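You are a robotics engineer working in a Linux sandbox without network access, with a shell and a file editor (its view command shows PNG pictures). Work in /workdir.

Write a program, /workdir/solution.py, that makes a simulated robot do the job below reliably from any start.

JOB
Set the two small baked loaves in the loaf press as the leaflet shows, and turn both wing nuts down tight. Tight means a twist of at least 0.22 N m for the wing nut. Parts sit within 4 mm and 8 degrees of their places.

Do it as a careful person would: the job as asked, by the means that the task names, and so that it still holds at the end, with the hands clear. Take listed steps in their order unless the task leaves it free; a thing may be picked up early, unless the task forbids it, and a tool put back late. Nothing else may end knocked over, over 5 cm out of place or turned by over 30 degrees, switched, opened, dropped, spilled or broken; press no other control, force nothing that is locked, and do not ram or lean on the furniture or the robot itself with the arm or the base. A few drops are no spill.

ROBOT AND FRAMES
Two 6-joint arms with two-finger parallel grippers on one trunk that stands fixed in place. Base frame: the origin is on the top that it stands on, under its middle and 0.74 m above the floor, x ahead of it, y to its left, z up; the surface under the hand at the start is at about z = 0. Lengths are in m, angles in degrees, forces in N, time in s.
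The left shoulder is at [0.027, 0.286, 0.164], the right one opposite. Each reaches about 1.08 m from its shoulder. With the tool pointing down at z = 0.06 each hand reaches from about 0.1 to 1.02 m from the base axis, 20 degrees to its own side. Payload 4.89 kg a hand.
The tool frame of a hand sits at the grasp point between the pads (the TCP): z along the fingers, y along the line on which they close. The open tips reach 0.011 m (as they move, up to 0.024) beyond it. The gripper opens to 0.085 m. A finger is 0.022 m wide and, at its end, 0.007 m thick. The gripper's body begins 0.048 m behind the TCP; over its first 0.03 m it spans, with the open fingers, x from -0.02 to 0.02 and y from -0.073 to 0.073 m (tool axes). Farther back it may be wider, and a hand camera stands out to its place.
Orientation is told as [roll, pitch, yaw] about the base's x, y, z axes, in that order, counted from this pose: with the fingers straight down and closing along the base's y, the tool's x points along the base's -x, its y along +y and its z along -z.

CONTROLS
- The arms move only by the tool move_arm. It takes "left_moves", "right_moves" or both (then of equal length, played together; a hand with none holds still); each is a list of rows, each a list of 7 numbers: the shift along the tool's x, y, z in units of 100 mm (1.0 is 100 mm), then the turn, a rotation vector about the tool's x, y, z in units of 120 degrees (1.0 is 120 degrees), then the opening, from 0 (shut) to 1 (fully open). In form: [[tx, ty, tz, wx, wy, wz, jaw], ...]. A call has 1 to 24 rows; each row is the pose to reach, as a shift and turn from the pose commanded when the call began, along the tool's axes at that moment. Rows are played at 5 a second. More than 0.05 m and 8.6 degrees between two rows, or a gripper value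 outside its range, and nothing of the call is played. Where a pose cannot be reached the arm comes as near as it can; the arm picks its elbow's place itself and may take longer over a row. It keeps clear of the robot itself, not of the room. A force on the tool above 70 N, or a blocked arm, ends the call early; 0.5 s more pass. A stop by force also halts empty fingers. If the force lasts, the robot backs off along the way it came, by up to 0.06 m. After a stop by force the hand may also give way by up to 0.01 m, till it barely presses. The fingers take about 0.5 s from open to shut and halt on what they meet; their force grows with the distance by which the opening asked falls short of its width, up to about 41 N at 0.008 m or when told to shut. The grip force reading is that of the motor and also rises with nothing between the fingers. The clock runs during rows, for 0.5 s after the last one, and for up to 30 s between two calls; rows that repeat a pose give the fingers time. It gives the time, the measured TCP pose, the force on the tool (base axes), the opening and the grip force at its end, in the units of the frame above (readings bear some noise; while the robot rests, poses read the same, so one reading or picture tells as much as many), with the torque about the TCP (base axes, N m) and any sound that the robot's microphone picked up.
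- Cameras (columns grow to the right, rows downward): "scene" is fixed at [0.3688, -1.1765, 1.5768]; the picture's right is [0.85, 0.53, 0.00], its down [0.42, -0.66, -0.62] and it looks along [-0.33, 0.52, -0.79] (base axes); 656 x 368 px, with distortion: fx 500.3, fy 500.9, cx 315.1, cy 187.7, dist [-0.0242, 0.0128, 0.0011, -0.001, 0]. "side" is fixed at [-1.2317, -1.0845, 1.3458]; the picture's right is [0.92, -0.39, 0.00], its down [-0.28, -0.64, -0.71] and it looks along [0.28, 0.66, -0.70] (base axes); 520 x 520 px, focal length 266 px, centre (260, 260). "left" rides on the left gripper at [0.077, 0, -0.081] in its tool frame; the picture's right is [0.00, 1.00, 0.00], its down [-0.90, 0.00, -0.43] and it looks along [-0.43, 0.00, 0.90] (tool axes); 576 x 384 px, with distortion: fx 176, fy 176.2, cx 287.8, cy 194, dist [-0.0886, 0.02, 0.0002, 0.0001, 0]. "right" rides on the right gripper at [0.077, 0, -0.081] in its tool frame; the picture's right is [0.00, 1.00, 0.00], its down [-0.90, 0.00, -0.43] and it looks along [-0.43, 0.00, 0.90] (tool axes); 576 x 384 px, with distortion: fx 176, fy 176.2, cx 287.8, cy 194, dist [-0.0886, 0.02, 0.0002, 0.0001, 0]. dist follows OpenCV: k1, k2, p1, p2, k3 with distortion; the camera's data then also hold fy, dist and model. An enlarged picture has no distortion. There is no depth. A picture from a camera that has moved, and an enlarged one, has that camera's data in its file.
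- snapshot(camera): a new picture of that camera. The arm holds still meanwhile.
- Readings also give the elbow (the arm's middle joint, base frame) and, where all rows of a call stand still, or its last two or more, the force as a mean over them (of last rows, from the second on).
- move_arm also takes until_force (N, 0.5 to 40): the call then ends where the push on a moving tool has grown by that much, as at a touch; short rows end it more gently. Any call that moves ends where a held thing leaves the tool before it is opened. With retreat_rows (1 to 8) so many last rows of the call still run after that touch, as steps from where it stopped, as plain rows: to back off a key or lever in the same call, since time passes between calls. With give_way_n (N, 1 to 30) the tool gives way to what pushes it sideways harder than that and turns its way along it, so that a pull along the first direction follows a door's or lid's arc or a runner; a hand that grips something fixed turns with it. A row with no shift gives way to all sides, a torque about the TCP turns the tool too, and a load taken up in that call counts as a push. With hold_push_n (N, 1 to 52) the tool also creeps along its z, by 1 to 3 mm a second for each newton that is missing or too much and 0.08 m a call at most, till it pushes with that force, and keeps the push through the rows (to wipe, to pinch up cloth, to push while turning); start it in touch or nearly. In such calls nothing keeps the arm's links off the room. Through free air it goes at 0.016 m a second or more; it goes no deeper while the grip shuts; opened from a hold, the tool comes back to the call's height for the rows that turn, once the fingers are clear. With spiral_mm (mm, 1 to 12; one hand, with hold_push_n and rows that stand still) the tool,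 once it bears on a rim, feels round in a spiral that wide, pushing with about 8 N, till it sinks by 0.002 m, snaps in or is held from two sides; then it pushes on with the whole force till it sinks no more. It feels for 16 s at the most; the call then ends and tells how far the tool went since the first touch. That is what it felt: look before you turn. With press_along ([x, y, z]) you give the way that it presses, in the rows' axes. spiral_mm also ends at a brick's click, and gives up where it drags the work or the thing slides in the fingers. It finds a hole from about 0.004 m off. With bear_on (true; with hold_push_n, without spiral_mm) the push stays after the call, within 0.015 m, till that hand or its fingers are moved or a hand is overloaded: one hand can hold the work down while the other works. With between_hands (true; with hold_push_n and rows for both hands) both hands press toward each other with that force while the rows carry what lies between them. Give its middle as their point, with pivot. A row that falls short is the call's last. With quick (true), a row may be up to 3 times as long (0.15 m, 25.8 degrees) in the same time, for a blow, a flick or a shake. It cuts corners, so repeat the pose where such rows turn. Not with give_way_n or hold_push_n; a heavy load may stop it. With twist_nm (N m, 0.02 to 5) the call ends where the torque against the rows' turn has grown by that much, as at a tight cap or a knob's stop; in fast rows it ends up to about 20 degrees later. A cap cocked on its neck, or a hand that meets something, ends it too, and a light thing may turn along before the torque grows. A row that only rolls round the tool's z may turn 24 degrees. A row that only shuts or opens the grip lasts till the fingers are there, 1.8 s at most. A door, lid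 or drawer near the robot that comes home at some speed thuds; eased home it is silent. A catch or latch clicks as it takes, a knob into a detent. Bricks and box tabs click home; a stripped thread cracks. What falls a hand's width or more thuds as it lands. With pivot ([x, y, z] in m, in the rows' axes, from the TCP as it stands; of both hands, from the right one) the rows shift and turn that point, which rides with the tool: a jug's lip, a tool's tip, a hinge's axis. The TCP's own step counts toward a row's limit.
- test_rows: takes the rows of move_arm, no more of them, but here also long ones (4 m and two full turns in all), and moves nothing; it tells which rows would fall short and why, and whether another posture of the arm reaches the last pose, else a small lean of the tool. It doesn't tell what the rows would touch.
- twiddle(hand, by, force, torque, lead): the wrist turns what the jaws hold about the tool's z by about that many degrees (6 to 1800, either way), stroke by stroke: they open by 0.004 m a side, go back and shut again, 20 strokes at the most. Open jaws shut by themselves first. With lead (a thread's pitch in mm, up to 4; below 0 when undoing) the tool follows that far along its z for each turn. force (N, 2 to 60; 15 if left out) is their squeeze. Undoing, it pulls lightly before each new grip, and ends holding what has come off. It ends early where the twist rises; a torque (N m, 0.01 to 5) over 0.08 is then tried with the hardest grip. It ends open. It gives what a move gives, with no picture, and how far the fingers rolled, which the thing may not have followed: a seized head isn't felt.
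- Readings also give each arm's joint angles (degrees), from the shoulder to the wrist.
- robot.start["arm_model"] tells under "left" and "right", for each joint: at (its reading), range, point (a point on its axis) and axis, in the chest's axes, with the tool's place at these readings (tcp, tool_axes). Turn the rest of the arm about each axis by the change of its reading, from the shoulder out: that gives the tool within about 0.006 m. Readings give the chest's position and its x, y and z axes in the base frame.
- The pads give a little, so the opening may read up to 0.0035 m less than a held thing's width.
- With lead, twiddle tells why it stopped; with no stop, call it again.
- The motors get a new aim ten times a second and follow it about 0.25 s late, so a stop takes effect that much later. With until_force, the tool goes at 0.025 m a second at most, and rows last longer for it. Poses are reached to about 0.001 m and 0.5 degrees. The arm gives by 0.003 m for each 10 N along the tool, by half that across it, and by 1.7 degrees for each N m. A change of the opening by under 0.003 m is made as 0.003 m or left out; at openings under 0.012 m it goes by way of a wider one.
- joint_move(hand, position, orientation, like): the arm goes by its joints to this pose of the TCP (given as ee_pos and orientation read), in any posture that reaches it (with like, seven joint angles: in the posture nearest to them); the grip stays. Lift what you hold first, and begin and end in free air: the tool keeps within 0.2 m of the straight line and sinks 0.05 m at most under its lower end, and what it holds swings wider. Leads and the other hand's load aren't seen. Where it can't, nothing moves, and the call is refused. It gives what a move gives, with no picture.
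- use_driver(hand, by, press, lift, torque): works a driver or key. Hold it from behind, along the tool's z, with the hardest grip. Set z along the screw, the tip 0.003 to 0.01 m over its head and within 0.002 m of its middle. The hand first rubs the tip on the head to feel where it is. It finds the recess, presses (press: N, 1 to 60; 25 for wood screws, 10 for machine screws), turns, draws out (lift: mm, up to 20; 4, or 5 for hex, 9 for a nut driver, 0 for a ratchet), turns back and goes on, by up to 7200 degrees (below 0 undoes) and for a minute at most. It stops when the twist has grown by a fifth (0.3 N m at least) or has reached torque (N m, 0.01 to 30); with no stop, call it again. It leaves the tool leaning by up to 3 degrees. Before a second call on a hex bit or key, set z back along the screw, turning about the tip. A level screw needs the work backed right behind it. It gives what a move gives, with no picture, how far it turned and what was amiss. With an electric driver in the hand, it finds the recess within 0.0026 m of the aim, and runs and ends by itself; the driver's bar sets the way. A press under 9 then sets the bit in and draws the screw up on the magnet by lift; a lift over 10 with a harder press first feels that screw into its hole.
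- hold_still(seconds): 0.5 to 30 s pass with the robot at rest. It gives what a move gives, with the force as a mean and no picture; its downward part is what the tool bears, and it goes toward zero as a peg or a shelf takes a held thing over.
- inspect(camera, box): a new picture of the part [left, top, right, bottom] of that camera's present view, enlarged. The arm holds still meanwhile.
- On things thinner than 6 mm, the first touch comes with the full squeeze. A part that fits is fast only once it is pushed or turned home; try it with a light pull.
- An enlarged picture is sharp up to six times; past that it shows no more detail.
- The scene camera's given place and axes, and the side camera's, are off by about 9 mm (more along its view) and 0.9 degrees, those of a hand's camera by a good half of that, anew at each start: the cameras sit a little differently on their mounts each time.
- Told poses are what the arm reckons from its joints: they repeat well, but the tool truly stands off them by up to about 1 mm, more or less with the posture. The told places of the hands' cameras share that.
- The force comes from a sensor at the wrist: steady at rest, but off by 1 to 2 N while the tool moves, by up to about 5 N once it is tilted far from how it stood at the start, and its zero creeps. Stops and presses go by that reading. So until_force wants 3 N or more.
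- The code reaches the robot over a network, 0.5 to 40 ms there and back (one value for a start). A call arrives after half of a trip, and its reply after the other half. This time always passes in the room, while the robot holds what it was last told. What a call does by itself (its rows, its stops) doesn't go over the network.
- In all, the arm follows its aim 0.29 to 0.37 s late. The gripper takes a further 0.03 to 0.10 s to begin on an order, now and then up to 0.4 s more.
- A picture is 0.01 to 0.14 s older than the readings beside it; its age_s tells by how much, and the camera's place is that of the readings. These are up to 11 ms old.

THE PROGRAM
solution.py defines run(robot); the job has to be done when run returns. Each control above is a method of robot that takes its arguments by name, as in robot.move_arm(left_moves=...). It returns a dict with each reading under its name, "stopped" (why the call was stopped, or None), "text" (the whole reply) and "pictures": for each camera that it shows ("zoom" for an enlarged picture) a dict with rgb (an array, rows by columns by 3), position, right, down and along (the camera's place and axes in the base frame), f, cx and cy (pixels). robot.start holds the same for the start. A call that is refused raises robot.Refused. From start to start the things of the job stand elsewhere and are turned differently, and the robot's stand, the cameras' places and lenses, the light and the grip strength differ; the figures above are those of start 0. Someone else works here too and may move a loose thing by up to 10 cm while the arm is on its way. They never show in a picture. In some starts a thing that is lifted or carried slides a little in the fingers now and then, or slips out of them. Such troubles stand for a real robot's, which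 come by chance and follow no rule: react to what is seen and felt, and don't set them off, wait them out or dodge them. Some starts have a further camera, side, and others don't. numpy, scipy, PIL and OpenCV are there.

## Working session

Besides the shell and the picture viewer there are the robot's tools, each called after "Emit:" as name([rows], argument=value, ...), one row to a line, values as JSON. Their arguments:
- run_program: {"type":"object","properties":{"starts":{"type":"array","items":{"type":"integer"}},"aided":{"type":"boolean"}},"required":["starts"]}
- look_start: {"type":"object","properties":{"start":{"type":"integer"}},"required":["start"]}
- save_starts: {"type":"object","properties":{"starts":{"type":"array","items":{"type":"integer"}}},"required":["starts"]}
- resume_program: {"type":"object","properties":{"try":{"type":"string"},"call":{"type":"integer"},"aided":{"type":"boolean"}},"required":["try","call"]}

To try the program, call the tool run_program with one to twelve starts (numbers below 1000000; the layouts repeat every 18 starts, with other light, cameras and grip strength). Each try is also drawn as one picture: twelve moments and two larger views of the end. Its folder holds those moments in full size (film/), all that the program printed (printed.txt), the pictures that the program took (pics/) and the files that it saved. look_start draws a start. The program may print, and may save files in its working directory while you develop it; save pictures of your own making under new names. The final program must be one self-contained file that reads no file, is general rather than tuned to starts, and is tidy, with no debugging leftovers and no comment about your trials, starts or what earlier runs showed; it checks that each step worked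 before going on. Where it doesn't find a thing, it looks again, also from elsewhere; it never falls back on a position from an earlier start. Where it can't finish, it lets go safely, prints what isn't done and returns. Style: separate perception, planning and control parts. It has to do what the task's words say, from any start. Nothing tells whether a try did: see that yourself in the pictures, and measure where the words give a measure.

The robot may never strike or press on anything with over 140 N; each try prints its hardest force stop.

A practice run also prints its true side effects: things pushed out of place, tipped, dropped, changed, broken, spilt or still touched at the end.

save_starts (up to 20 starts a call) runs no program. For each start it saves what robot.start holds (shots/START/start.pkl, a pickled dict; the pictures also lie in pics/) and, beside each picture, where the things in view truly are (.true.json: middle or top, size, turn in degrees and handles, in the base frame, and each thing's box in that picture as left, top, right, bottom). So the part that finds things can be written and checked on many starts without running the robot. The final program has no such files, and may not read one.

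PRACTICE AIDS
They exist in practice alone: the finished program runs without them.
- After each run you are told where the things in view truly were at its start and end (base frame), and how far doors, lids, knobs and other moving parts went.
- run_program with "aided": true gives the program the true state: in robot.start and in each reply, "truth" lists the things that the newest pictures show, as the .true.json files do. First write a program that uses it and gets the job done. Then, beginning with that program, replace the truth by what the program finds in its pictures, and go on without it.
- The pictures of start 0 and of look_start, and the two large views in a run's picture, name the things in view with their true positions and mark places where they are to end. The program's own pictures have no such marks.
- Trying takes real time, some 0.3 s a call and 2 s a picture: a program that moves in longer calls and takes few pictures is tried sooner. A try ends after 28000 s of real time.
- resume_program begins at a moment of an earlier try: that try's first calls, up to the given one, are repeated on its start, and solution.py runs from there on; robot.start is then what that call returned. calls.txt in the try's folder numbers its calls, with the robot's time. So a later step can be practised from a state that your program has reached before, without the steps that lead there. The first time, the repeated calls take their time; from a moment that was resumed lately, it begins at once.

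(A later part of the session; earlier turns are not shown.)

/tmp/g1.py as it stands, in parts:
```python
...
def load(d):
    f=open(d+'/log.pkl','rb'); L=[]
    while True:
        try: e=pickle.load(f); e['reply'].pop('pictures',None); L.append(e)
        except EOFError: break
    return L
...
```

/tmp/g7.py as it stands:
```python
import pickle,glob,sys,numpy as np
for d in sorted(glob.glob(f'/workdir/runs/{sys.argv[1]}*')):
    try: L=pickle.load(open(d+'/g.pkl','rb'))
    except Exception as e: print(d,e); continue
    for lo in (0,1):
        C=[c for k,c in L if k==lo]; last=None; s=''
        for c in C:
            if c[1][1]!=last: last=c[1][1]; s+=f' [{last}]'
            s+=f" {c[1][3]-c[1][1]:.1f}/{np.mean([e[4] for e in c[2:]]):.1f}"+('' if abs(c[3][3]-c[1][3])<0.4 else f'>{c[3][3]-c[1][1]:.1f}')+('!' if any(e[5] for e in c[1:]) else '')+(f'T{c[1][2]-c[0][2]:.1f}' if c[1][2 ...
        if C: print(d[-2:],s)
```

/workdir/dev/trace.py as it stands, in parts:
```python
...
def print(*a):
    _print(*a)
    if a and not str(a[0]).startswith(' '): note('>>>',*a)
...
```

Emit:
run_program(starts=[54,55,60,62,66], aided=true)

```text
start 54: the program ran to its end; ended at 239 s after 193 calls; force stops 0; side effects: none; picture: runs/026_start54/film.png
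truly, at the start (base frame, m): press base middle [0.202, 0.012, 0.078], turned -99.0 degrees; press bar middle [0.397, 0.045, 0.019], turned -90.0 degrees; press mould middle [0.463, 0.392, 0.038], turned -85.0 degrees; small baked loaf middle [0.38, -0.195, 0.032], turned -87.0 degrees; pressing plate middle [0.461, -0.141, 0.027], turned -105.0 degrees; wooden spacer middle [0.215, 0.211, 0.027], turned 89.0 degrees; black washer middle [0.47, 0.185, 0.022], turned -90.0 degrees; press mould middle [0.401, 0.278, 0.039], turned 160.0 degrees; small baked loaf middle [0.272, -0.256, 0.032], turned 41.0 degrees; pressing plate middle [0.441, -0.301, 0.025], turned -53.0 degrees; wooden spacer middle [0.237, 0.354, 0.027], turned 123.0 degrees; black washer middle [0.47, 0.13, 0.022], turned -90.0 degrees; wing nut middle [0.47, 0.065, 0.023], turned -90.0 degrees; wing nut middle [0.439, 0.044, 0.02], turned -88.0 degrees; loaf press leaflet middle [0.626, 0.037, 0.133], turned -90.0 degrees; green board middle [0.365, 0.045, 0.013], turned -90.0 degrees
truly, at the end (base frame, m): press base middle [0.202, 0.012, 0.078], turned -99.0 degrees; press bar middle [0.397, 0.045, 0.019], turned -90.0 degrees; press mould middle [0.463, 0.393, 0.038], turned -85.0 degrees; small baked loaf middle [0.376, -0.194, 0.032], turned -87.0 degrees; pressing plate middle [0.461, -0.141, 0.027], turned -105.0 degrees; wooden spacer middle [0.215, 0.211, 0.027], turned 89.0 degrees; black washer middle [0.47, 0.185, 0.022], turned -90.0 degrees; press mould middle [0.401, 0.278, 0.039], turned 160.0 degrees; small baked loaf middle [0.271, -0.255, 0.032], turned 41.0 degrees; pressing plate middle [0.441, -0.302, 0.025], turned -53.0 degrees; wooden spacer middle [0.237, 0.354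, 0.027], turned 123.0 degrees; black washer middle [0.47, 0.13, 0.022], turned -90.0 degrees; wing nut middle [0.47, 0.065, 0.023], turned -90.0 degrees; wing nut middle [0.439, 0.044, 0.02], turned -88.0 degrees; green board middle [0.365, 0.045, 0.013], turned -90.0 degrees

start 55: the program ran to its end; ended at 230 s after 193 calls; force stops 0; side effects: none; picture: runs/026_start55/film.png
truly, at the start (base frame, m): press base middle [0.218, 0.041, 0.078], turned -178.0 degrees; press bar middle [0.397, 0.045, 0.019], turned -90.0 degrees; press mould middle [0.49, 0.323, 0.039], turned -78.0 degrees; small baked loaf middle [0.373, -0.275, 0.032], turned -38.0 degrees; pressing plate middle [0.473, -0.11, 0.027], turned -90.0 degrees; wooden spacer middle [0.309, 0.405, 0.015], turned -107.0 degrees; black washer middle [0.47, 0.185, 0.022], turned -90.0 degrees; press mould middle [0.382, 0.362, 0.039], turned 86.0 degrees; small baked loaf middle [0.182, -0.108, 0.02], turned 94.0 degrees; pressing plate middle [0.492, -0.262, 0.027], turned 144.0 degrees; wooden spacer middle [0.193, 0.347, 0.015], turned 116.0 degrees; black washer middle [0.47, 0.13, 0.022], turned -90.0 degrees; wing nut middle [0.334, -0.165, 0.021], turned 89.0 degrees; wing nut middle [0.378, -0.175, 0.021], turned 34.0 degrees; loaf press leaflet middle [0.625, 0.045, 0.133], turned -90.0 degrees; green board middle [0.365, 0.045, 0.013], turned -90.0 degrees
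truly, at the end (base frame, m): press base middle [0.218, 0.041, 0.078], turned -178.0 degrees; press bar middle [0.397, 0.045, 0.019], turned -90.0 degrees; press mould middle [0.49, 0.323, 0.039], turned -78.0 degrees; small baked loaf middle [0.371, -0.277, 0.032], turned -38.0 degrees; pressing plate middle [0.473, -0.11, 0.027], turned -90.0 degrees; wooden spacer middle [0.309, 0.405, 0.015], turned -107.0 degrees; black washer middle [0.47, 0.185, 0.022], turned -90.0 degrees; press mould middle [0.382, 0.362, 0.039], turned 86.0 degrees; small baked loaf middle [0.181, -0.108, 0.02], turned 94.0 degrees; pressing plate middle [0.492, -0.262, 0.027], turned 144.0 degrees; wooden spacer middle [0.193, 0.347, 0.015], turned 116.0 degrees; black washer middle [0.47, 0.13, 0.022], turned -90.0 degrees; wing nut middle [0.334, -0.162, 0.02], turned 89.0 degrees; wing nut middle [0.381, -0.173, 0.02], turned 35.0 degrees; green board middle [0.365, 0.045, 0.013], turned -90.0 degrees

start 60: the program ran to its end; ended at 224 s after 193 calls; force stops 0; side effects: none; picture: runs/026_start60/film.png
truly, at the start (base frame, m): press base middle [0.295, 0.045, 0.08], turned -90.0 degrees; press bar middle [0.397, 0.045, 0.019], turned -90.0 degrees; press mould middle [0.47, 0.332, 0.039], turned 147.0 degrees; small baked loaf middle [0.38, -0.195, 0.032], turned -87.0 degrees; pressing plate middle [0.473, -0.11, 0.027], turned -90.0 degrees; wooden spacer middle [0.191, 0.239, 0.02], turned 174.0 degrees; black washer middle [0.47, 0.185, 0.022], turned -90.0 degrees; press mould middle [0.34, 0.332, 0.039], turned 142.0 degrees; small baked loaf middle [0.241, -0.162, 0.032], turned -149.0 degrees; pressing plate middle [0.541, -0.252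, 0.023], turned -40.0 degrees; wooden spacer middle [0.172, 0.323, 0.015], turned -92.0 degrees; black washer middle [0.47, 0.13, 0.022], turned -90.0 degrees; wing nut middle [0.458, 0.045, 0.02], turned 28.0 degrees; wing nut middle [0.336, 0.244, 0.02], turned 164.0 degrees; loaf press leaflet middle [0.625, 0.045, 0.133], turned -90.0 degrees; green board middle [0.365, 0.045, 0.013], turned -90.0 degrees
truly, at the end (base frame, m): press base middle [0.295, 0.045, 0.08], turned -90.0 degrees; press bar middle [0.397, 0.045, 0.019], turned -90.0 degrees; press mould middle [0.47, 0.332, 0.039], turned 148.0 degrees; small baked loaf middle [0.374, -0.196, 0.032], turned -87.0 degrees; pressing plate middle [0.473, -0.11, 0.027], turned -90.0 degrees; wooden spacer middle [0.191, 0.239, 0.02], turned 173.0 degrees; black washer middle [0.47, 0.185, 0.022], turned -90.0 degrees; press mould middle [0.34, 0.332, 0.039], turned 142.0 degrees; small baked loaf middle [0.241, -0.162, 0.032], turned -149.0 degrees; pressing plate middle [0.542, -0.252, 0.023], turned -40.0 degrees; wooden spacer middle [0.172, 0.323, 0.015], turned -92.0 degrees; black washer middle [0.47, 0.13, 0.022], turned -90.0 degrees; wing nut middle [0.458, 0.045, 0.02], turned 28.0 degrees; wing nut middle [0.336, 0.244, 0.02], turned 164.0 degrees; green board middle [0.365, 0.045, 0.013], turned -90.0 degrees; loaf press leaflet middle [0.625, 0.045, 0.133], turned -90.0 degrees

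start 62: the program ran to its end; ended at 121 s after 98 calls; force stops 0; side effects: none; picture: runs/026_start62/film.png
truly, at the start (base frame, m): press base middle [0.187, -0.057, 0.077], turned -113.0 degrees; press bar middle [0.397, -0.055, 0.019], turned -90.0 degrees; press mould middle [0.483, 0.228, 0.039], turned 90.0 degrees; small baked loaf middle [0.38, -0.295, 0.032], turned -87.0 degrees; pressing plate middle [0.473, -0.21, 0.027], turned -90.0 degrees; wooden spacer middle [0.178, 0.294, 0.015], turned 53.0 degrees; black washer middle [0.47, 0.085, 0.022], turned -90.0 degrees; press mould middle [0.37, 0.19, 0.039], turned -88.0 degrees; small baked loaf middle [0.25, -0.368, 0.032], turned 66.0 degrees; pressing plate middle [0.497, -0.363, 0.027], turned 52.0 degrees; wooden spacer middle [0.242, 0.209, 0.027], turned 123.0 degrees; black washer middle [0.47, 0.03, 0.022], turned -90.0 degrees; wing nut middle [0.47, -0.035, 0.023], turned -90.0 degrees; wing nut middle [0.473, -0.093, 0.021], turned 82.0 degrees; loaf press leaflet middle [0.625, -0.055, 0.133], turned -90.0 degrees; green board middle [0.365, -0.055, 0.013], turned -90.0 degrees
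truly, at the end (base frame, m): press base middle [0.187, -0.057, 0.077], turned -113.0 degrees; press bar middle [0.397, -0.055, 0.019], turned -90.0 degrees; press mould middle [0.483, 0.228, 0.039], turned 91.0 degrees; small baked loaf middle [0.376, -0.295, 0.032], turned -87.0 degrees; pressing plate middle [0.473, -0.21, 0.027], turned -90.0 degrees; wooden spacer middle [0.178, 0.294, 0.015], turned 53.0 degrees; black washer middle [0.47, 0.085, 0.022], turned -90.0 degrees; press mould middle [0.37, 0.19, 0.039], turned -88.0 degrees; small baked loaf middle [0.25, -0.368, 0.032], turned 66.0 degrees; pressing plate middle [0.497, -0.363, 0.027], turned 52.0 degrees; wooden spacer middle [0.242, 0.209, 0.027], turned 123.0 degrees; black washer middle [0.47, 0.03, 0.022], turned -90.0 degrees; wing nut middle [0.47, -0.035, 0.023], turned -90.0 degrees; wing nut middle [0.473, -0.091, 0.02], turned 83.0 degrees; green board middle [0.365, -0.055, 0.013], turned -90.0 degrees; loaf press leaflet middle [0.625, -0.055, 0.133], turned -90.0 degrees

start 66: the program ran to its end; ended at 234 s after 194 calls; force stops 0; side effects: none; picture: runs/026_start66/film.png
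truly, at the start (base frame, m): press base middle [0.192, -0.024, 0.078], turned 75.0 degrees; press bar middle [0.397, 0.045, 0.019], turned -90.0 degrees; press mould middle [0.494, 0.353, 0.039], turned -128.0 degrees; small baked loaf middle [0.416, -0.207, 0.032], turned -179.0 degrees; pressing plate middle [0.473, -0.11, 0.027], turned -90.0 degrees; wooden spacer middle [0.225, 0.335, 0.027], turned -25.0 degrees; black washer middle [0.47, 0.185, 0.022], turned -90.0 degrees; press mould middle [0.362, 0.272, 0.039], turned -55.0 degrees; small baked loaf middle [0.291, -0.282, 0.032], turned -67.0 degrees; pressing plate middle [0.531, -0.259, 0.024], turned -177.0 degrees; wooden spacer middle [0.249, 0.188, 0.027], turned 133.0 degrees; black washer middle [0.47, 0.13, 0.022], turned -90.0 degrees; wing nut middle [0.489, 0.083, 0.021], turned 8.0 degrees; wing nut middle [0.492, 0.025, 0.021], turned 49.0 degrees; loaf press leaflet middle [0.625, 0.045, 0.133], turned -90.0 degrees; green board middle [0.365, 0.045, 0.013], turned -90.0 degrees
truly, at the end (base frame, m): press base middle [0.192, -0.023, 0.077], turned 75.0 degrees; press bar middle [0.397, 0.045, 0.019], turned -90.0 degrees; press mould middle [0.494, 0.353, 0.039], turned -128.0 degrees; small baked loaf middle [0.416, -0.205, 0.032], turned -179.0 degrees; pressing plate middle [0.473, -0.11, 0.027], turned -90.0 degrees; wooden spacer middle [0.225, 0.335, 0.027], turned -25.0 degrees; black washer middle [0.47, 0.185, 0.022], turned -90.0 degrees; press mould middle [0.362, 0.272, 0.039], turned -55.0 degrees; small baked loaf middle [0.288, -0.283, 0.032], turned -67.0 degrees; pressing plate middle [0.532, -0.259, 0.024], turned -177.0 degrees; wooden spacer middle [0.249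, 0.188, 0.027], turned 133.0 degrees; black washer middle [0.47, 0.13, 0.022], turned -90.0 degrees; wing nut middle [0.487, 0.082, 0.02], turned 8.0 degrees; wing nut middle [0.49, 0.023, 0.02], turned 49.0 degrees; green board middle [0.365, 0.045, 0.013], turned -90.0 degrees
```

```bash
cd /workdir; python3 /tmp/g7.py 026
```

```text
54  [78] 0.7/1.7!T2.2 0.4/1.8!T2.2 [76] -1.1/1.2>-1.6T2.2 -0.8/1.4!T2.2 0.8/1.0!T2.2 -1.1/1.5>-1.6T2.5 -1.6/1.6>-2.1T2.4 -0.5/1.6T2.4 [74.5] -2.2/2.7T2.4 -2.2/2.7T2.4 0.7/1.3T2.2 0.7/1.8T2.3 3.6/1.8>-0.1!T2.5 0.7/1.4T2.4
54  [75] -1.1/1.7!T2.4 1.0/1.2>0.2T2.3 -1.1/2.2T2.4 -1.4/2.4T2.4 -1.1/2.0T2.5 0.5/1.4T2.4 -1.7/1.9>-2.2!T2.4 [73] 0.3/2.5>-0.2T2.3 0.9/1.4!T2.6 -0.7/2.5T2.2 -1.0/2.6T2.4 -1.0/2.5>-1.5T2.2 0.6/1.6T2.2 -1.0/2.5>-1.5!T2.6
55  [78] 0.7/1.4!T2.1 0.7/1.8! [76] 0.7/1.2! 0.4/2.1!T2.4 1.3/2.0>0.4!T2.3 1.3/1.7>0.7T2.3 -1.5/2.0>-2.4 1.3/0.8>0.4!T2.3 [74.5] 0.8/1.4>0.3!T2.1 -0.6/1.9!T2.2 -1.4/2.4T2.1 -1.4/2.2!T2.2 0.8/1.3>0.3 -1.4/2.4T2.1
55  [75] 0.6/1.5!T2.1 0.3/1.7>-0.2T2.3 0.6/1.1! 1.4/1.7>-0.5!T2.7 -0.2/2.4!T2.6 0.6/1.2T2.1 -1.1/1.9!T2.2 [73] 0.9/2.0T2.1 0.9/2.1!T2.1 0.1/2.0T2.3 0.9/2.0T2.1 0.9/1.9 0.9/2.1T2.1 -0.5/2.9>-1.0T2.2
60  [78] 0.7/1.8T2.2 0.7/1.9T2.2 [76] -1.1/1.7>-1.8T2.2 0.8/2.4! 1.1/0.8>0.5!T2.2 -1.1/1.7>-2.1 -0.8/2.1>-1.8 0.8/1.9 [74.5] 0.7/1.3 -2.2/2.9T2.2 -1.2/2.0T2.2 0.7/1.7 1.0/2.0!T2.3 0.7/1.7
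60  [75] 1.5/1.5>0.5!T2.2 1.2/1.3>0.2 0.5/1.2!T2.5 -0.1/2.0>-1.1 -1.1/1.8T2.2 1.2/1.4>0.5 -1.1/2.1 [73] -1.0/4.0>-2.0! 2.2/2.1>-0.7!T2.5 0.6/2.1T2.2 0.9/2.6!T2.3 0.0/2.4>-0.7T2.2 -0.7/2.7T2.1 1.2/1.6!T2.7
62  [78] 1.2/1.4>0.5!T2.1 0.8/1.4>0.1T2.2 [76] 0.7/0.9!T2.2 1.0/0.7!T2.4 -1.1/1.7T2.4 0.7/0.7!T2.4 -0.4/1.7T2.1 0.0/1.6>-0.4T2.3 [74.5] 0.7/1.5T2.5 1.1/1.5!T2.5 -1.4/2.2T2.1 -0.3/2.0>-1.4T2.3 0.7/1.8T2.1 -1.4/2.2T2.3
66  [78] 1.1/1.5>0.4T2.3 0.9/1.7!T2.3 [76] 1.5/1.5>0.8! 1.5/1.7>0.8!T2.1 0.8/1.5>0.4!T2.1 1.5/1.9>0.4T2.2 1.5/2.1>0.4T2.1 1.5/0.9>0.8!T2.3 [74.5] 0.7/2.1>-0.4T2.5 1.2/1.3>0.2!T3.0 1.4/1.6>0.7T2.9 1.2/3.6>0.2!T3.0 0.7/1.9>-0.2T2.6 1.2/1.6>0.2
66  [75] 0.9/1.3>0.2 0.9/1.7>0.2T2.1 1.4/1.9>0.7T2.1 1.8/2.1>0.7!T2.1 1.4/3.4>-0.3!T2.3 1.8/2.5>0.7!T2.1 1.8/2.1>0.7!T2.2 [73] 1.7/2.1>1.1T2.2 0.6/2.2>0.1T2.7 1.7/2.1>1.1T2.1 1.3/2.3>0.6 1.7/2.0>1.1 7.0/3.4>2.2!T2.6 1.7/2.2>1.1
```

```bash
cd /workdir; cat > /tmp/g11.py <<'E'
import pickle,glob,sys,numpy as np
for d in sys.argv[1:]:
    L=pickle.load(open(glob.glob(f'runs/{d}')[0]+'/g.pkl','rb')); print(d)
    for k,c in L[::2]: print(k,f"{c[0][3]:.1f}/{c[0][4]:.1f}/z{c[0][6]:.1f} ask {c[1][1]}",' '.join(f"{e[3]:.1f}/{e[4]:.1f}/z{e[6]:.1f}{'!' if e[5] else ''}({e[2]-p[2]:.1f})" for p,e in zip(c,c[1:])))
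E
python3 /tmp/g11.py 026_start54 026_start66
```

```text
026_start54
0 85.1/0.0/z0.2 ask 78 78.7/2.3/z1.2(2.2) 78.4/0.9/z-2.1(1.1) 78.4/0.9/z-1.0(1.5) 78.7/3.3/z2.2!(0.5)
0 85.1/0.0/z-0.1 ask 76 74.9/2.9/z2.1(2.2) 74.4/1.1/z-1.7(1.1) 74.4/0.7/z-1.8(1.5) 74.9/1.9/z0.4(1.2)
0 84.8/0.1/z0.3 ask 76 76.8/3.3/z2.3(2.2) 76.5/0.8/z-1.9(1.1) 76.5/1.1/z-1.5(1.6) 76.5/1.2/z-0.4!(1.0)
0 85.1/0.1/z0.2 ask 76 74.4/2.4/z1.9(2.4) 73.9/0.9/z-1.9(1.2) 73.9/1.2/z-1.7(1.5) 74.4/2.8/z2.1(1.1)
0 84.8/0.0/z0.6 ask 74.5 72.3/3.6/z3.1(2.4) 72.0/1.8/z-1.6(1.1) 72.0/2.5/z-2.1(1.5) 72.3/3.8/z3.5(1.1)
0 85.1/0.1/z0.4 ask 74.5 75.2/2.4/z2.6(2.2) 74.9/1.3/z-1.8(1.1) 74.9/1.3/z-1.8(1.5) 74.9/1.4/z0.4(1.1)
0 84.8/0.1/z0.4 ask 74.5 78.1/13.2/z6.0!(2.5) 74.4/1.5/z-1.8(1.1) 74.4/0.7/z-1.9(1.5) 74.9/3.3/z2.5(1.1)
1 85.1/0.2/z0.1 ask 75 73.9/3.1/z2.3(2.4) 73.6/0.6/z-1.3!(0.8) 73.6/1.4/z-1.6(1.5) 73.9/3.2/z2.8(1.1)
1 85.1/0.1/z0.3 ask 75 73.9/2.8/z2.1(2.4) 73.6/1.3/z-1.4(1.1) 73.6/1.8/z-1.5(1.6) 73.9/3.5/z3.0(1.1)
1 85.1/0.2/z0.3 ask 75 73.9/2.8/z1.6(2.5) 73.6/1.5/z-2.1(1.1) 73.6/1.0/z-1.7(1.5) 74.4/3.5/z3.6(1.1)
1 85.1/0.1/z0.8 ask 75 73.3/3.4/z3.2(2.4) 72.8/1.6/z-1.7(1.1) 72.8/2.2/z-1.6(1.5) 76.5/1.8/z1.5!(1.2)
1 85.1/0.1/z0.6 ask 73 73.9/1.9/z-1.3!(2.6) 73.6/1.5/z-1.5(1.1) 73.6/1.4/z-1.5(1.5) 73.6/1.3/z-1.4(1.1)
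1 85.1/0.0/z0.3 ask 73 72.0/3.5/z2.4(2.4) 72.0/2.1/z-1.9(1.1) 72.0/2.1/z-2.4(1.5) 72.3/3.6/z2.7(1.1)
1 84.8/0.0/z0.4 ask 73 73.6/2.6/z2.9(2.2) 73.3/1.4/z-1.9(1.1) 73.3/1.5/z-2.0(1.5) 73.6/2.0/z0.5(1.1)
026_start66
0 85.1/0.2/z0.7 ask 78 79.1/1.6/z1.5(2.3) 78.4/0.5/z-1.6(1.0) 78.4/0.5/z-0.9(1.5) 79.6/3.4/z3.9(1.0)
0 85.1/0.0/z0.5 ask 76 77.5/2.7/z2.3(2.0) 76.8/1.1/z-1.7(1.0) 76.8/0.5/z-1.5(1.6) 78.0/3.0/z2.7!(0.5)
0 84.9/0.1/z0.3 ask 76 76.8/2.0/z0.8(2.1) 76.4/0.8/z-1.6!(1.0) 76.4/0.4/z-1.7(1.5) 77.3/3.2/z2.9(1.1)
0 84.9/0.0/z0.3 ask 76 77.5/2.9/z2.4(2.1) 76.4/0.5/z-1.7(1.0) 76.4/1.2/z-1.6(1.5) 77.5/4.5/z4.5(1.0)
0 85.1/0.2/z0.0 ask 74.5 75.2/4.0/z2.7(2.5) 74.1/1.3/z-1.9(1.0) 74.1/1.2/z-1.9(1.5) 75.2/3.7/z3.3(1.0)
0 85.1/0.1/z0.4 ask 74.5 75.9/3.0/z2.1(2.9) 75.2/1.0/z-1.6(1.0) 75.2/1.0/z-1.6(1.5) 75.9/2.8/z1.8(1.0)
0 84.9/0.1/z0.6 ask 74.5 75.2/3.0/z2.8(2.6) 74.3/1.2/z-1.8(1.1) 74.3/1.6/z-1.6(1.5) 75.2/3.0/z2.9(1.0)
1 84.9/0.1/z0.5 ask 75 75.9/2.5/z2.6(2.0) 75.2/0.4/z-1.8(1.0) 75.2/0.7/z-1.8(1.5) 75.9/2.8/z1.1(1.1)
1 85.1/0.0/z0.4 ask 75 76.4/2.9/z2.7(2.1) 75.7/0.9/z-1.8(1.0) 75.7/0.7/z-1.7(1.5) 76.8/4.2/z3.6(1.0)
1 85.1/0.1/z0.3 ask 75 76.4/2.2/z1.8(2.3) 77.3/5.5/z0.1!(1.5) 74.7/1.4/z1.1(1.5) 75.9/3.2/z2.7(1.6)
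1 85.1/0.1/z0.7 ask 75 76.8/2.7/z3.1(2.2) 75.2/0.9/z-1.8!(1.4) 75.7/1.8/z-0.9(1.5) 76.4/3.5/z3.8(1.0)
1 85.1/0.0/z0.4 ask 73 73.6/3.2/z2.8(2.7) 73.1/1.7/z-1.8(1.0) 73.1/1.7/z-1.7(1.5) 73.6/3.2/z2.8(1.0)
1 84.9/0.0/z0.5 ask 73 74.3/3.6/z1.9(2.0) 73.6/1.8/z-1.7(1.0) 73.6/1.5/z-1.5(1.5) 74.3/3.7/z3.2(1.0)
1 85.1/0.0/z0.4 ask 73 80.0/0.1/z0.6(2.6) 74.1/7.0/z0.2!(1.3) 75.2/0.6/z0.5(1.5) 74.3/2.7/z4.0(1.1)
```

```bash
cd /workdir; cat dev/mock.py; cat dev/stuck.py; cat dev/why.py; cat lst.py; cat dev/dv.py; cat dev/ed.py
```

```text
"""mock.py STARTS: runs the job's logic and planning on a kinematic stand-in (no pictures)"""
exec(open('/workdir/dev/sv.py').read())
import pickle,sys,traceback
SC=pickle.load(open('/workdir/dev/scenes.pkl','rb')); KN={k.name:k for k in KINDS}
class Mock:
    Refused=KeyboardInterrupt
    def __init__(s,n):
        s.start=pickle.load(open(f'/workdir/shots/{n%18}/start.pkl','rb')); s.r={k:v for k,v in s.start.items() if k!='pictures'}; s.r['stopped']=None; s.r['text']=''; s.rows=0; s.calls=0
        s.T={h:pose(rpy2R(s.r[h+'_orientation']),s.r[h+'_ee_pos']) for h in HANDS}; s.width=0; s.tw=0
    def test_rows(s,**k):
        assert all(len(v)<=24 for v in k.values()); return {'text':'every row is in reach'}
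    def move_arm(s,**k):
        s.calls+=1; s.r['stopped']=None
        for h in HANDS:
            R=k.get(h+'_moves')
            if R:
                assert 1<=len(R)<=24; R=np.array(R); s.rows+=len(R); prev=np.eye(4)
                for r in R:
                    T=pose(spin(np.radians(r[3:6]*120)),r[:3]*.1); d=(inverse(prev)@T); roll=angle(d[:3,2],EZ)<.3 and distance(T,prev)<.003
                    assert distance(T,prev)<=0.05 and turn_between(T,prev)<=(24 if roll else 8.6),(distance(T,prev),turn_between(T,prev)); prev=T
                s.T[h]=s.T[h]@T; s.r[h+'_ee_pos']=s.T[h][:3,3].tolist(); s.r[h+'_orientation']=Rotation.from_matrix(s.T[h][:3,:3]@R0).as_euler('xyz',degrees=True).tolist()
                s.r[h+'_finger_gap']=max(R[-1,6]*.085,s.width if R[-1,6]==0 else 0); s.r[h+'_grip_force']=3
                if 'twist_nm' in k:
                    s.tw+=1
                    if s.tw%12==0: s.r['stopped']='the torque grew'
                s.r[h+'_ft_torque']=[0,0,s.r[h+'_ft_torque'][2]+.05]
        return dict(s.r)
    def hold_still(s,seconds): s.calls+=1; return dict(s.r)
def mock_job(n,scene=None):
    m=Mock(n); job=Job(m); S=scene or SC[n]
    class V:
        def __init__(s,h): s.tool=job.arms.pose(h)
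        def add_screen(s,*a): pass
    job.surveyor.look=lambda h,*a,**k:V(h)
    job.scene.fitted=lambda thing,views,guess,reach,hold:Fit(guess,0.7,1)
    def survey():
        job.surveyor.overlook(); job.scene.board,job.scene.leaflet=S['board'],S['leaf']
        bar=[T for k,T in S['things'] if k=='bar'][0]
        for h in HANDS:
            job.mover.park(other(h))
            for yaw,lean in job.surveyor.CALIBRATION_SIGHTS: job.surveyor.stand_over(h,bar[:3,3],job.surveyor.SIDES[h]*yaw,lean,.26)
        for k,T in S['things']: job.scene.record([t for t in job.scene.of_kind(KN[k]) if t.lost][0],T)
        job.surveyor.calibrated=True; job.scene.pegs=[PEG_SOLID.at(shift(*w.middle[:2])) for w in job.scene.of_kind(WASHER)]
    job.surveyor.survey=survey; job.surveyor.refresh=lambda:None; job.ROUNDS=6; globals()['top_likeness']=lambda *a:1
    pick=job.handler.pick; job.line=''
    def p(t):
        m.width=t.grip.width; job.line+=f' {t.thing.kind.name[:3]}:{t.hand[0]}'+(f'({t.cost:.1f},{angle(t.pick.tool[:3,2],-EZ):.0f}/{angle(t.place.tool[:3,2],-EZ):.0f})' if t.cost>1.2 else '')+('*' if t.seat.host is None else '')
        if t.thing.kind is BASE: job.line+=f'[{difference(t.seat.pose@t.place.variant,t.thing.pose)[:2].round(3)} {min(turn_between(t.seat.pose@v,t.thing.pose) for v in t.seat.variants):.0f}]'
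        pick(t)
    job.handler.pick=p
    return m,job
if 'mock' in sys.argv[0]:
  for n in map(int,sys.argv[1:]):
    m,job=mock_job(n); t0=time.time()
    try:
        for name,step in job.steps(): step()
        job.clear_hands()
    except Unfinished as e: print('   UNFINISHED',name,e)
    except Exception: traceback.print_exc(limit=-3)
    print(n,job.line,'| rows',m.rows,'calls',m.calls,'cpu',round(time.time()-t0),flush=True)
"""stuck.py N...: runs the mock until the first setback, pickles the state to /tmp/stuckN.pkl and draws it"""
exec(open('/workdir/dev/mock.py').read())
def topdown(scene,ext=(0.0,0.6,-0.35,0.55),res=1.1e-3,extra=()):
    X,Y=np.meshgrid(np.arange(ext[1],ext[0],-res),np.arange(ext[3],ext[2],-res),indexing='ij'); im=np.zeros(X.shape+(3,),np.uint8)+60
    for z,c in ((.005,(40,120,60)),(.016,(60,90,200)),(.04,(200,200,200)),(.1,(220,160,60))):
        P=np.stack([X,Y,X*0+z],-1).reshape(-1,3); d=np.min([s.distances(P) for s in scene.solids()],0).reshape(X.shape); im[d<0.0005]=c
    return im
ims=[]
for n in map(int,sys.argv[1:]):
    m,job=mock_job(n); job.ROUNDS=18
    def stop(**k): raise Unfinished('x')
    job._recover=stop
    try:
        for name,step in job.steps(): step()
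    except Unfinished: pass
    pickle.dump(dict(things=[(t.kind.name,t.pose,t.placed) for t in job.scene.things],board=job.scene.board,leaflet=job.scene.leaflet,aim=job.arms.aim),open(f'/tmp/stuck{n}.pkl','wb'))
    print(n,[(t.kind.name,(t.middle*1e3).round(),round(angle(t.pose[:3,2],EZ)),round(heading(t.pose[:3,2]))) for t in job.scene.things if not t.placed and t.kind in(NUT,SPACER)])
    ims.append(topdown(job.scene))
sheet(ims,'/tmp/s.png',cols=min(2,len(ims)),size=ims[0].shape[1::-1])
exec(open('/workdir/dev/mock.py').read())
def stuck_job(n):
    m,job=mock_job(n); d=pickle.load(open(f'/tmp/stuck{n}.pkl','rb')); S=job.scene; S.board,S.leaflet=d['board'],d['leaflet']
    for t,(k,T,p) in zip(S.things,d['things']): t.pose,t.lost,t.placed=T,False,p
    for h in HANDS: job.arms.aim[h]=m.T[h]=PARKED[h]
    return m,job
import json,pickle,sys
for s in map(int,sys.argv[1:]):
    d=pickle.load(open(f'shots/{s}/start.pkl','rb'))
    print('==',s,d['left_ee_pos'],d['left_orientation'],d['right_ee_pos'],d['right_orientation'],d['chest position'],d['chest axes'][0],list(d['pictures']))
    t=json.load(open(f'shots/{s}/pics/000_scene.true.json'))['things']
    for x in sorted(t,key=lambda x:x['name']):
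        print('  ',x['name'].ljust(20),x['centre'],x['size'],x['yaw'],x['tilt'],x['foot_top_z'],{k:v for k,v in x.items() if k not in('name','centre','size','yaw','tilt','foot_top_z','box')} or '')
import sys; sys.path.insert(0,'/workdir/dev')
import glob
for _f in sorted(glob.glob('/workdir/src/[a-z]_*.py')): exec(compile(open(_f).read(),_f,'exec'))
from logs import *
np.set_printoptions(precision=4,suppress=True,linewidth=200)
R0=np.diag([-1.,1,-1])
def rpy2R(o): return Rotation.from_euler('xyz',o,degrees=True).as_matrix()@R0
def told(p):
    u,_,v=np.linalg.svd(np.array([p['right'],p['down'],p['along']]).T); return pose(u@v,p['position'])
def shots(L):
    prev=L[0]['reply']; out=[]
    for e in L:
        if 'left_ee_pos' in e['reply']: prev=e['reply']
        if e['name']=='inspect':
            p=pic(e); h=e['kw']['camera']
            out.append(dict(n=e['n'],tag=e['tag'],hand=h,pic=p,told=told(p),ee=pose(rpy2R(prev[h+'_orientation']),prev[h+'_ee_pos']) if h in('left','right') else None,gap=prev.get(h+'_finger_gap'),truth=e['reply'].get('truth'),box=e['kw']['box']))
    return out
def draw(view,items,scale=1,crop=None):
    im=cv2.resize(view.rgb,None,fx=scale,fy=scale,interpolation=cv2.INTER_CUBIC)
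    for k,(shape,T) in enumerate(items):
        P=transform(T,shape.outline(transform(inverse(T),view.eye))[0]); P=P[view.sees(P)]
        for u in (view.project(P)[0]+0.5)*scale-0.5: cv2.circle(im,tuple(np.round(u*16).astype(int)),12,[(255,0,0),(0,0,255),(255,0,255)][k%3],-1,cv2.LINE_AA,4)
    return im
def ortho(view,T,ext,res=0.1e-3,grid=5):
    """rectify onto plane z=0 of frame T; ext in mm (x0,x1,y0,y1); y up"""
    xs=np.arange(ext[0]*1e-3,ext[1]*1e-3,res); ys=np.arange(ext[3]*1e-3,ext[2]*1e-3,-res)
    X,Y=np.meshgrid(xs,ys); im=sample(view.rgb,view.project(transform(T,np.stack([X,Y,0*X],-1)))[0])
    if grid:
        for x in range(int(np.ceil(ext[0]/grid))*grid,int(ext[1])+1,grid):
            for y in range(int(np.ceil(ext[2]/grid))*grid,int(ext[3])+1,grid):
                u,v=int(round((x-ext[0])*1e-3/res)),int(round((ext[3]-y)*1e-3/res)); cv2.drawMarker(im,(u,v),(255,0,0),0,5)
                if y==int(np.ceil(ext[2]/grid))*grid: cv2.putText(im,str(x),(u-8,im.shape[0]-4),0,0.35,(255,255,0),1,cv2.LINE_AA)
                if x==int(np.ceil(ext[0]/grid))*grid: cv2.putText(im,str(y),(1,v+4),0,0.35,(255,255,0),1,cv2.LINE_AA)
    return im
_t=np.radians(25.5)
MOUNT0=pose(np.array([[0,1,0],[-np.cos(_t),0,-np.sin(_t)],[-np.sin(_t),0,np.cos(_t)]]).T,[0.077,0,-0.081])
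def camof(s,c,mode='ee'):
    C=s['told']
    if mode=='ee': C=pose(C[:3,:3]@MOUNT0[:3,:3].T,s['ee'][:3,3])@MOUNT0
    return C@nudged(np.eye(4),c)
def viewof(s,c,mode='ee',off=-0.5):
    return View(s['pic']['rgb'],s['pic']['f'],(s['pic']['cx']+off,s['pic']['cy']+off),camof(s,c,mode),np.eye(4))
def adjust(items,c,free_cam=True,mode='ee',widths=(2,1,.6,.4,.3,.3),off=-0.5,fscale=False):
    """items: dict(make,dims,free,T,hold(6 sigmas),shots)"""
    from scipy.spatial import cKDTree
    c=c.copy(); extra=np.zeros(3)
    for width in widths:
        n=9+sum(6+len(i['free']) for i in items); N=np.zeros((n,n)); b=np.zeros(n); k=9; res=[]
        N[:6,:6]+=np.eye(6)*(1 if free_cam else 1e18); N[6:9,6:9]+=np.eye(3)*(1e-3 if fscale else 1e18)
        for it in items:
            sh=it['make'](**it['dims']); pert=[it['make'](**{**it['dims'],f:it['dims'][f]+0.02}) for f in it['free']]; T=it['T']; m_=6+len(pert); rr=[]
            for s in it['shots']:
                v=viewof(s,c,mode,off); v.centre=v.centre+extra[:2]; v.f*=1+extra[2]; v.blockers=it.get('block',lambda s:[])(s)
                m=EdgeMatch(v,sh,T,(2.5*width+.5)*MM)
                if not m.count: continue
                P,g,w,way,sc=m.pull(T,width*MM); C=v.camera; J=np.zeros((len(g),n))
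                J[:,:6]=np.c_[-way@C[:3,:3],-np.cross(P-C[:3,3],way)@C[:3,:3]]
                J[:,6:8]=m.normals*m.scale[:,None]; J[:,8]=((m.pixels-v.centre)*m.normals).sum(1)*m.scale
                J[:,k:k+6]=np.c_[way,np.cross(P-T[:3,3],way)]
                for j,ps in enumerate(pert):
                    Q=ps.outline(transform(inverse(T),v.eye))[0]; d,ix=cKDTree(Q).query(m.local)
                    D=(Q[ix]-m.local)/0.02; D[d>0.1e-3]=0; J[:,k+6+j]=((D@T[:3,:3].T)*way).sum(1)
                N+=J.T*w@J*1e7; b+=J.T*w@g*1e7; rr.append(sc.mean())
            res.append(np.round(rr,2))
            N[k:k+6,k:k+6]+=np.diag(1/np.square(it.get('hold',[.01,.01,.01,1e-6,1e-6,.1]))); N[k+6:k+m_,k+6:k+m_]+=np.eye(m_-6)*1; k+=m_
        x=np.linalg.solve(N,b); c+=x[:6]; extra+=x[6:9]; k=9
        for it in items:
            it['T']=nudged(it['T'],x[k:k+6])
            for j,f in enumerate(it['free']): it['dims'][f]+=float(x[k+6+j])
            k+=6+len(it['free'])
    print('cam',c[:3]*1e3,np.degrees(c[3:]),extra)
    for it,r in zip(items,res): print(it['make'].__name__,it['T'][:3,3]*1e3,round(heading(it['T'][:3,0]),2),{k:round(v,2) for k,v in it['dims'].items()},r)
    return c
def sub(p,*pairs):
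    p=p if p.startswith('/') else '/workdir/'+p
    s=open(p).read()
    for a,b in pairs:
        assert a in s,(p,a)
        s=s.replace(a,b)
    open(p,'w').write(s)
def between(p,a,b,new):
    p=p if p.startswith('/') else '/workdir/'+p
    s=open(p).read(); i=s.index(a); j=s.index(b,i+1) if b else len(s); open(p,'w').write(s[:i]+new+s[j:])
```

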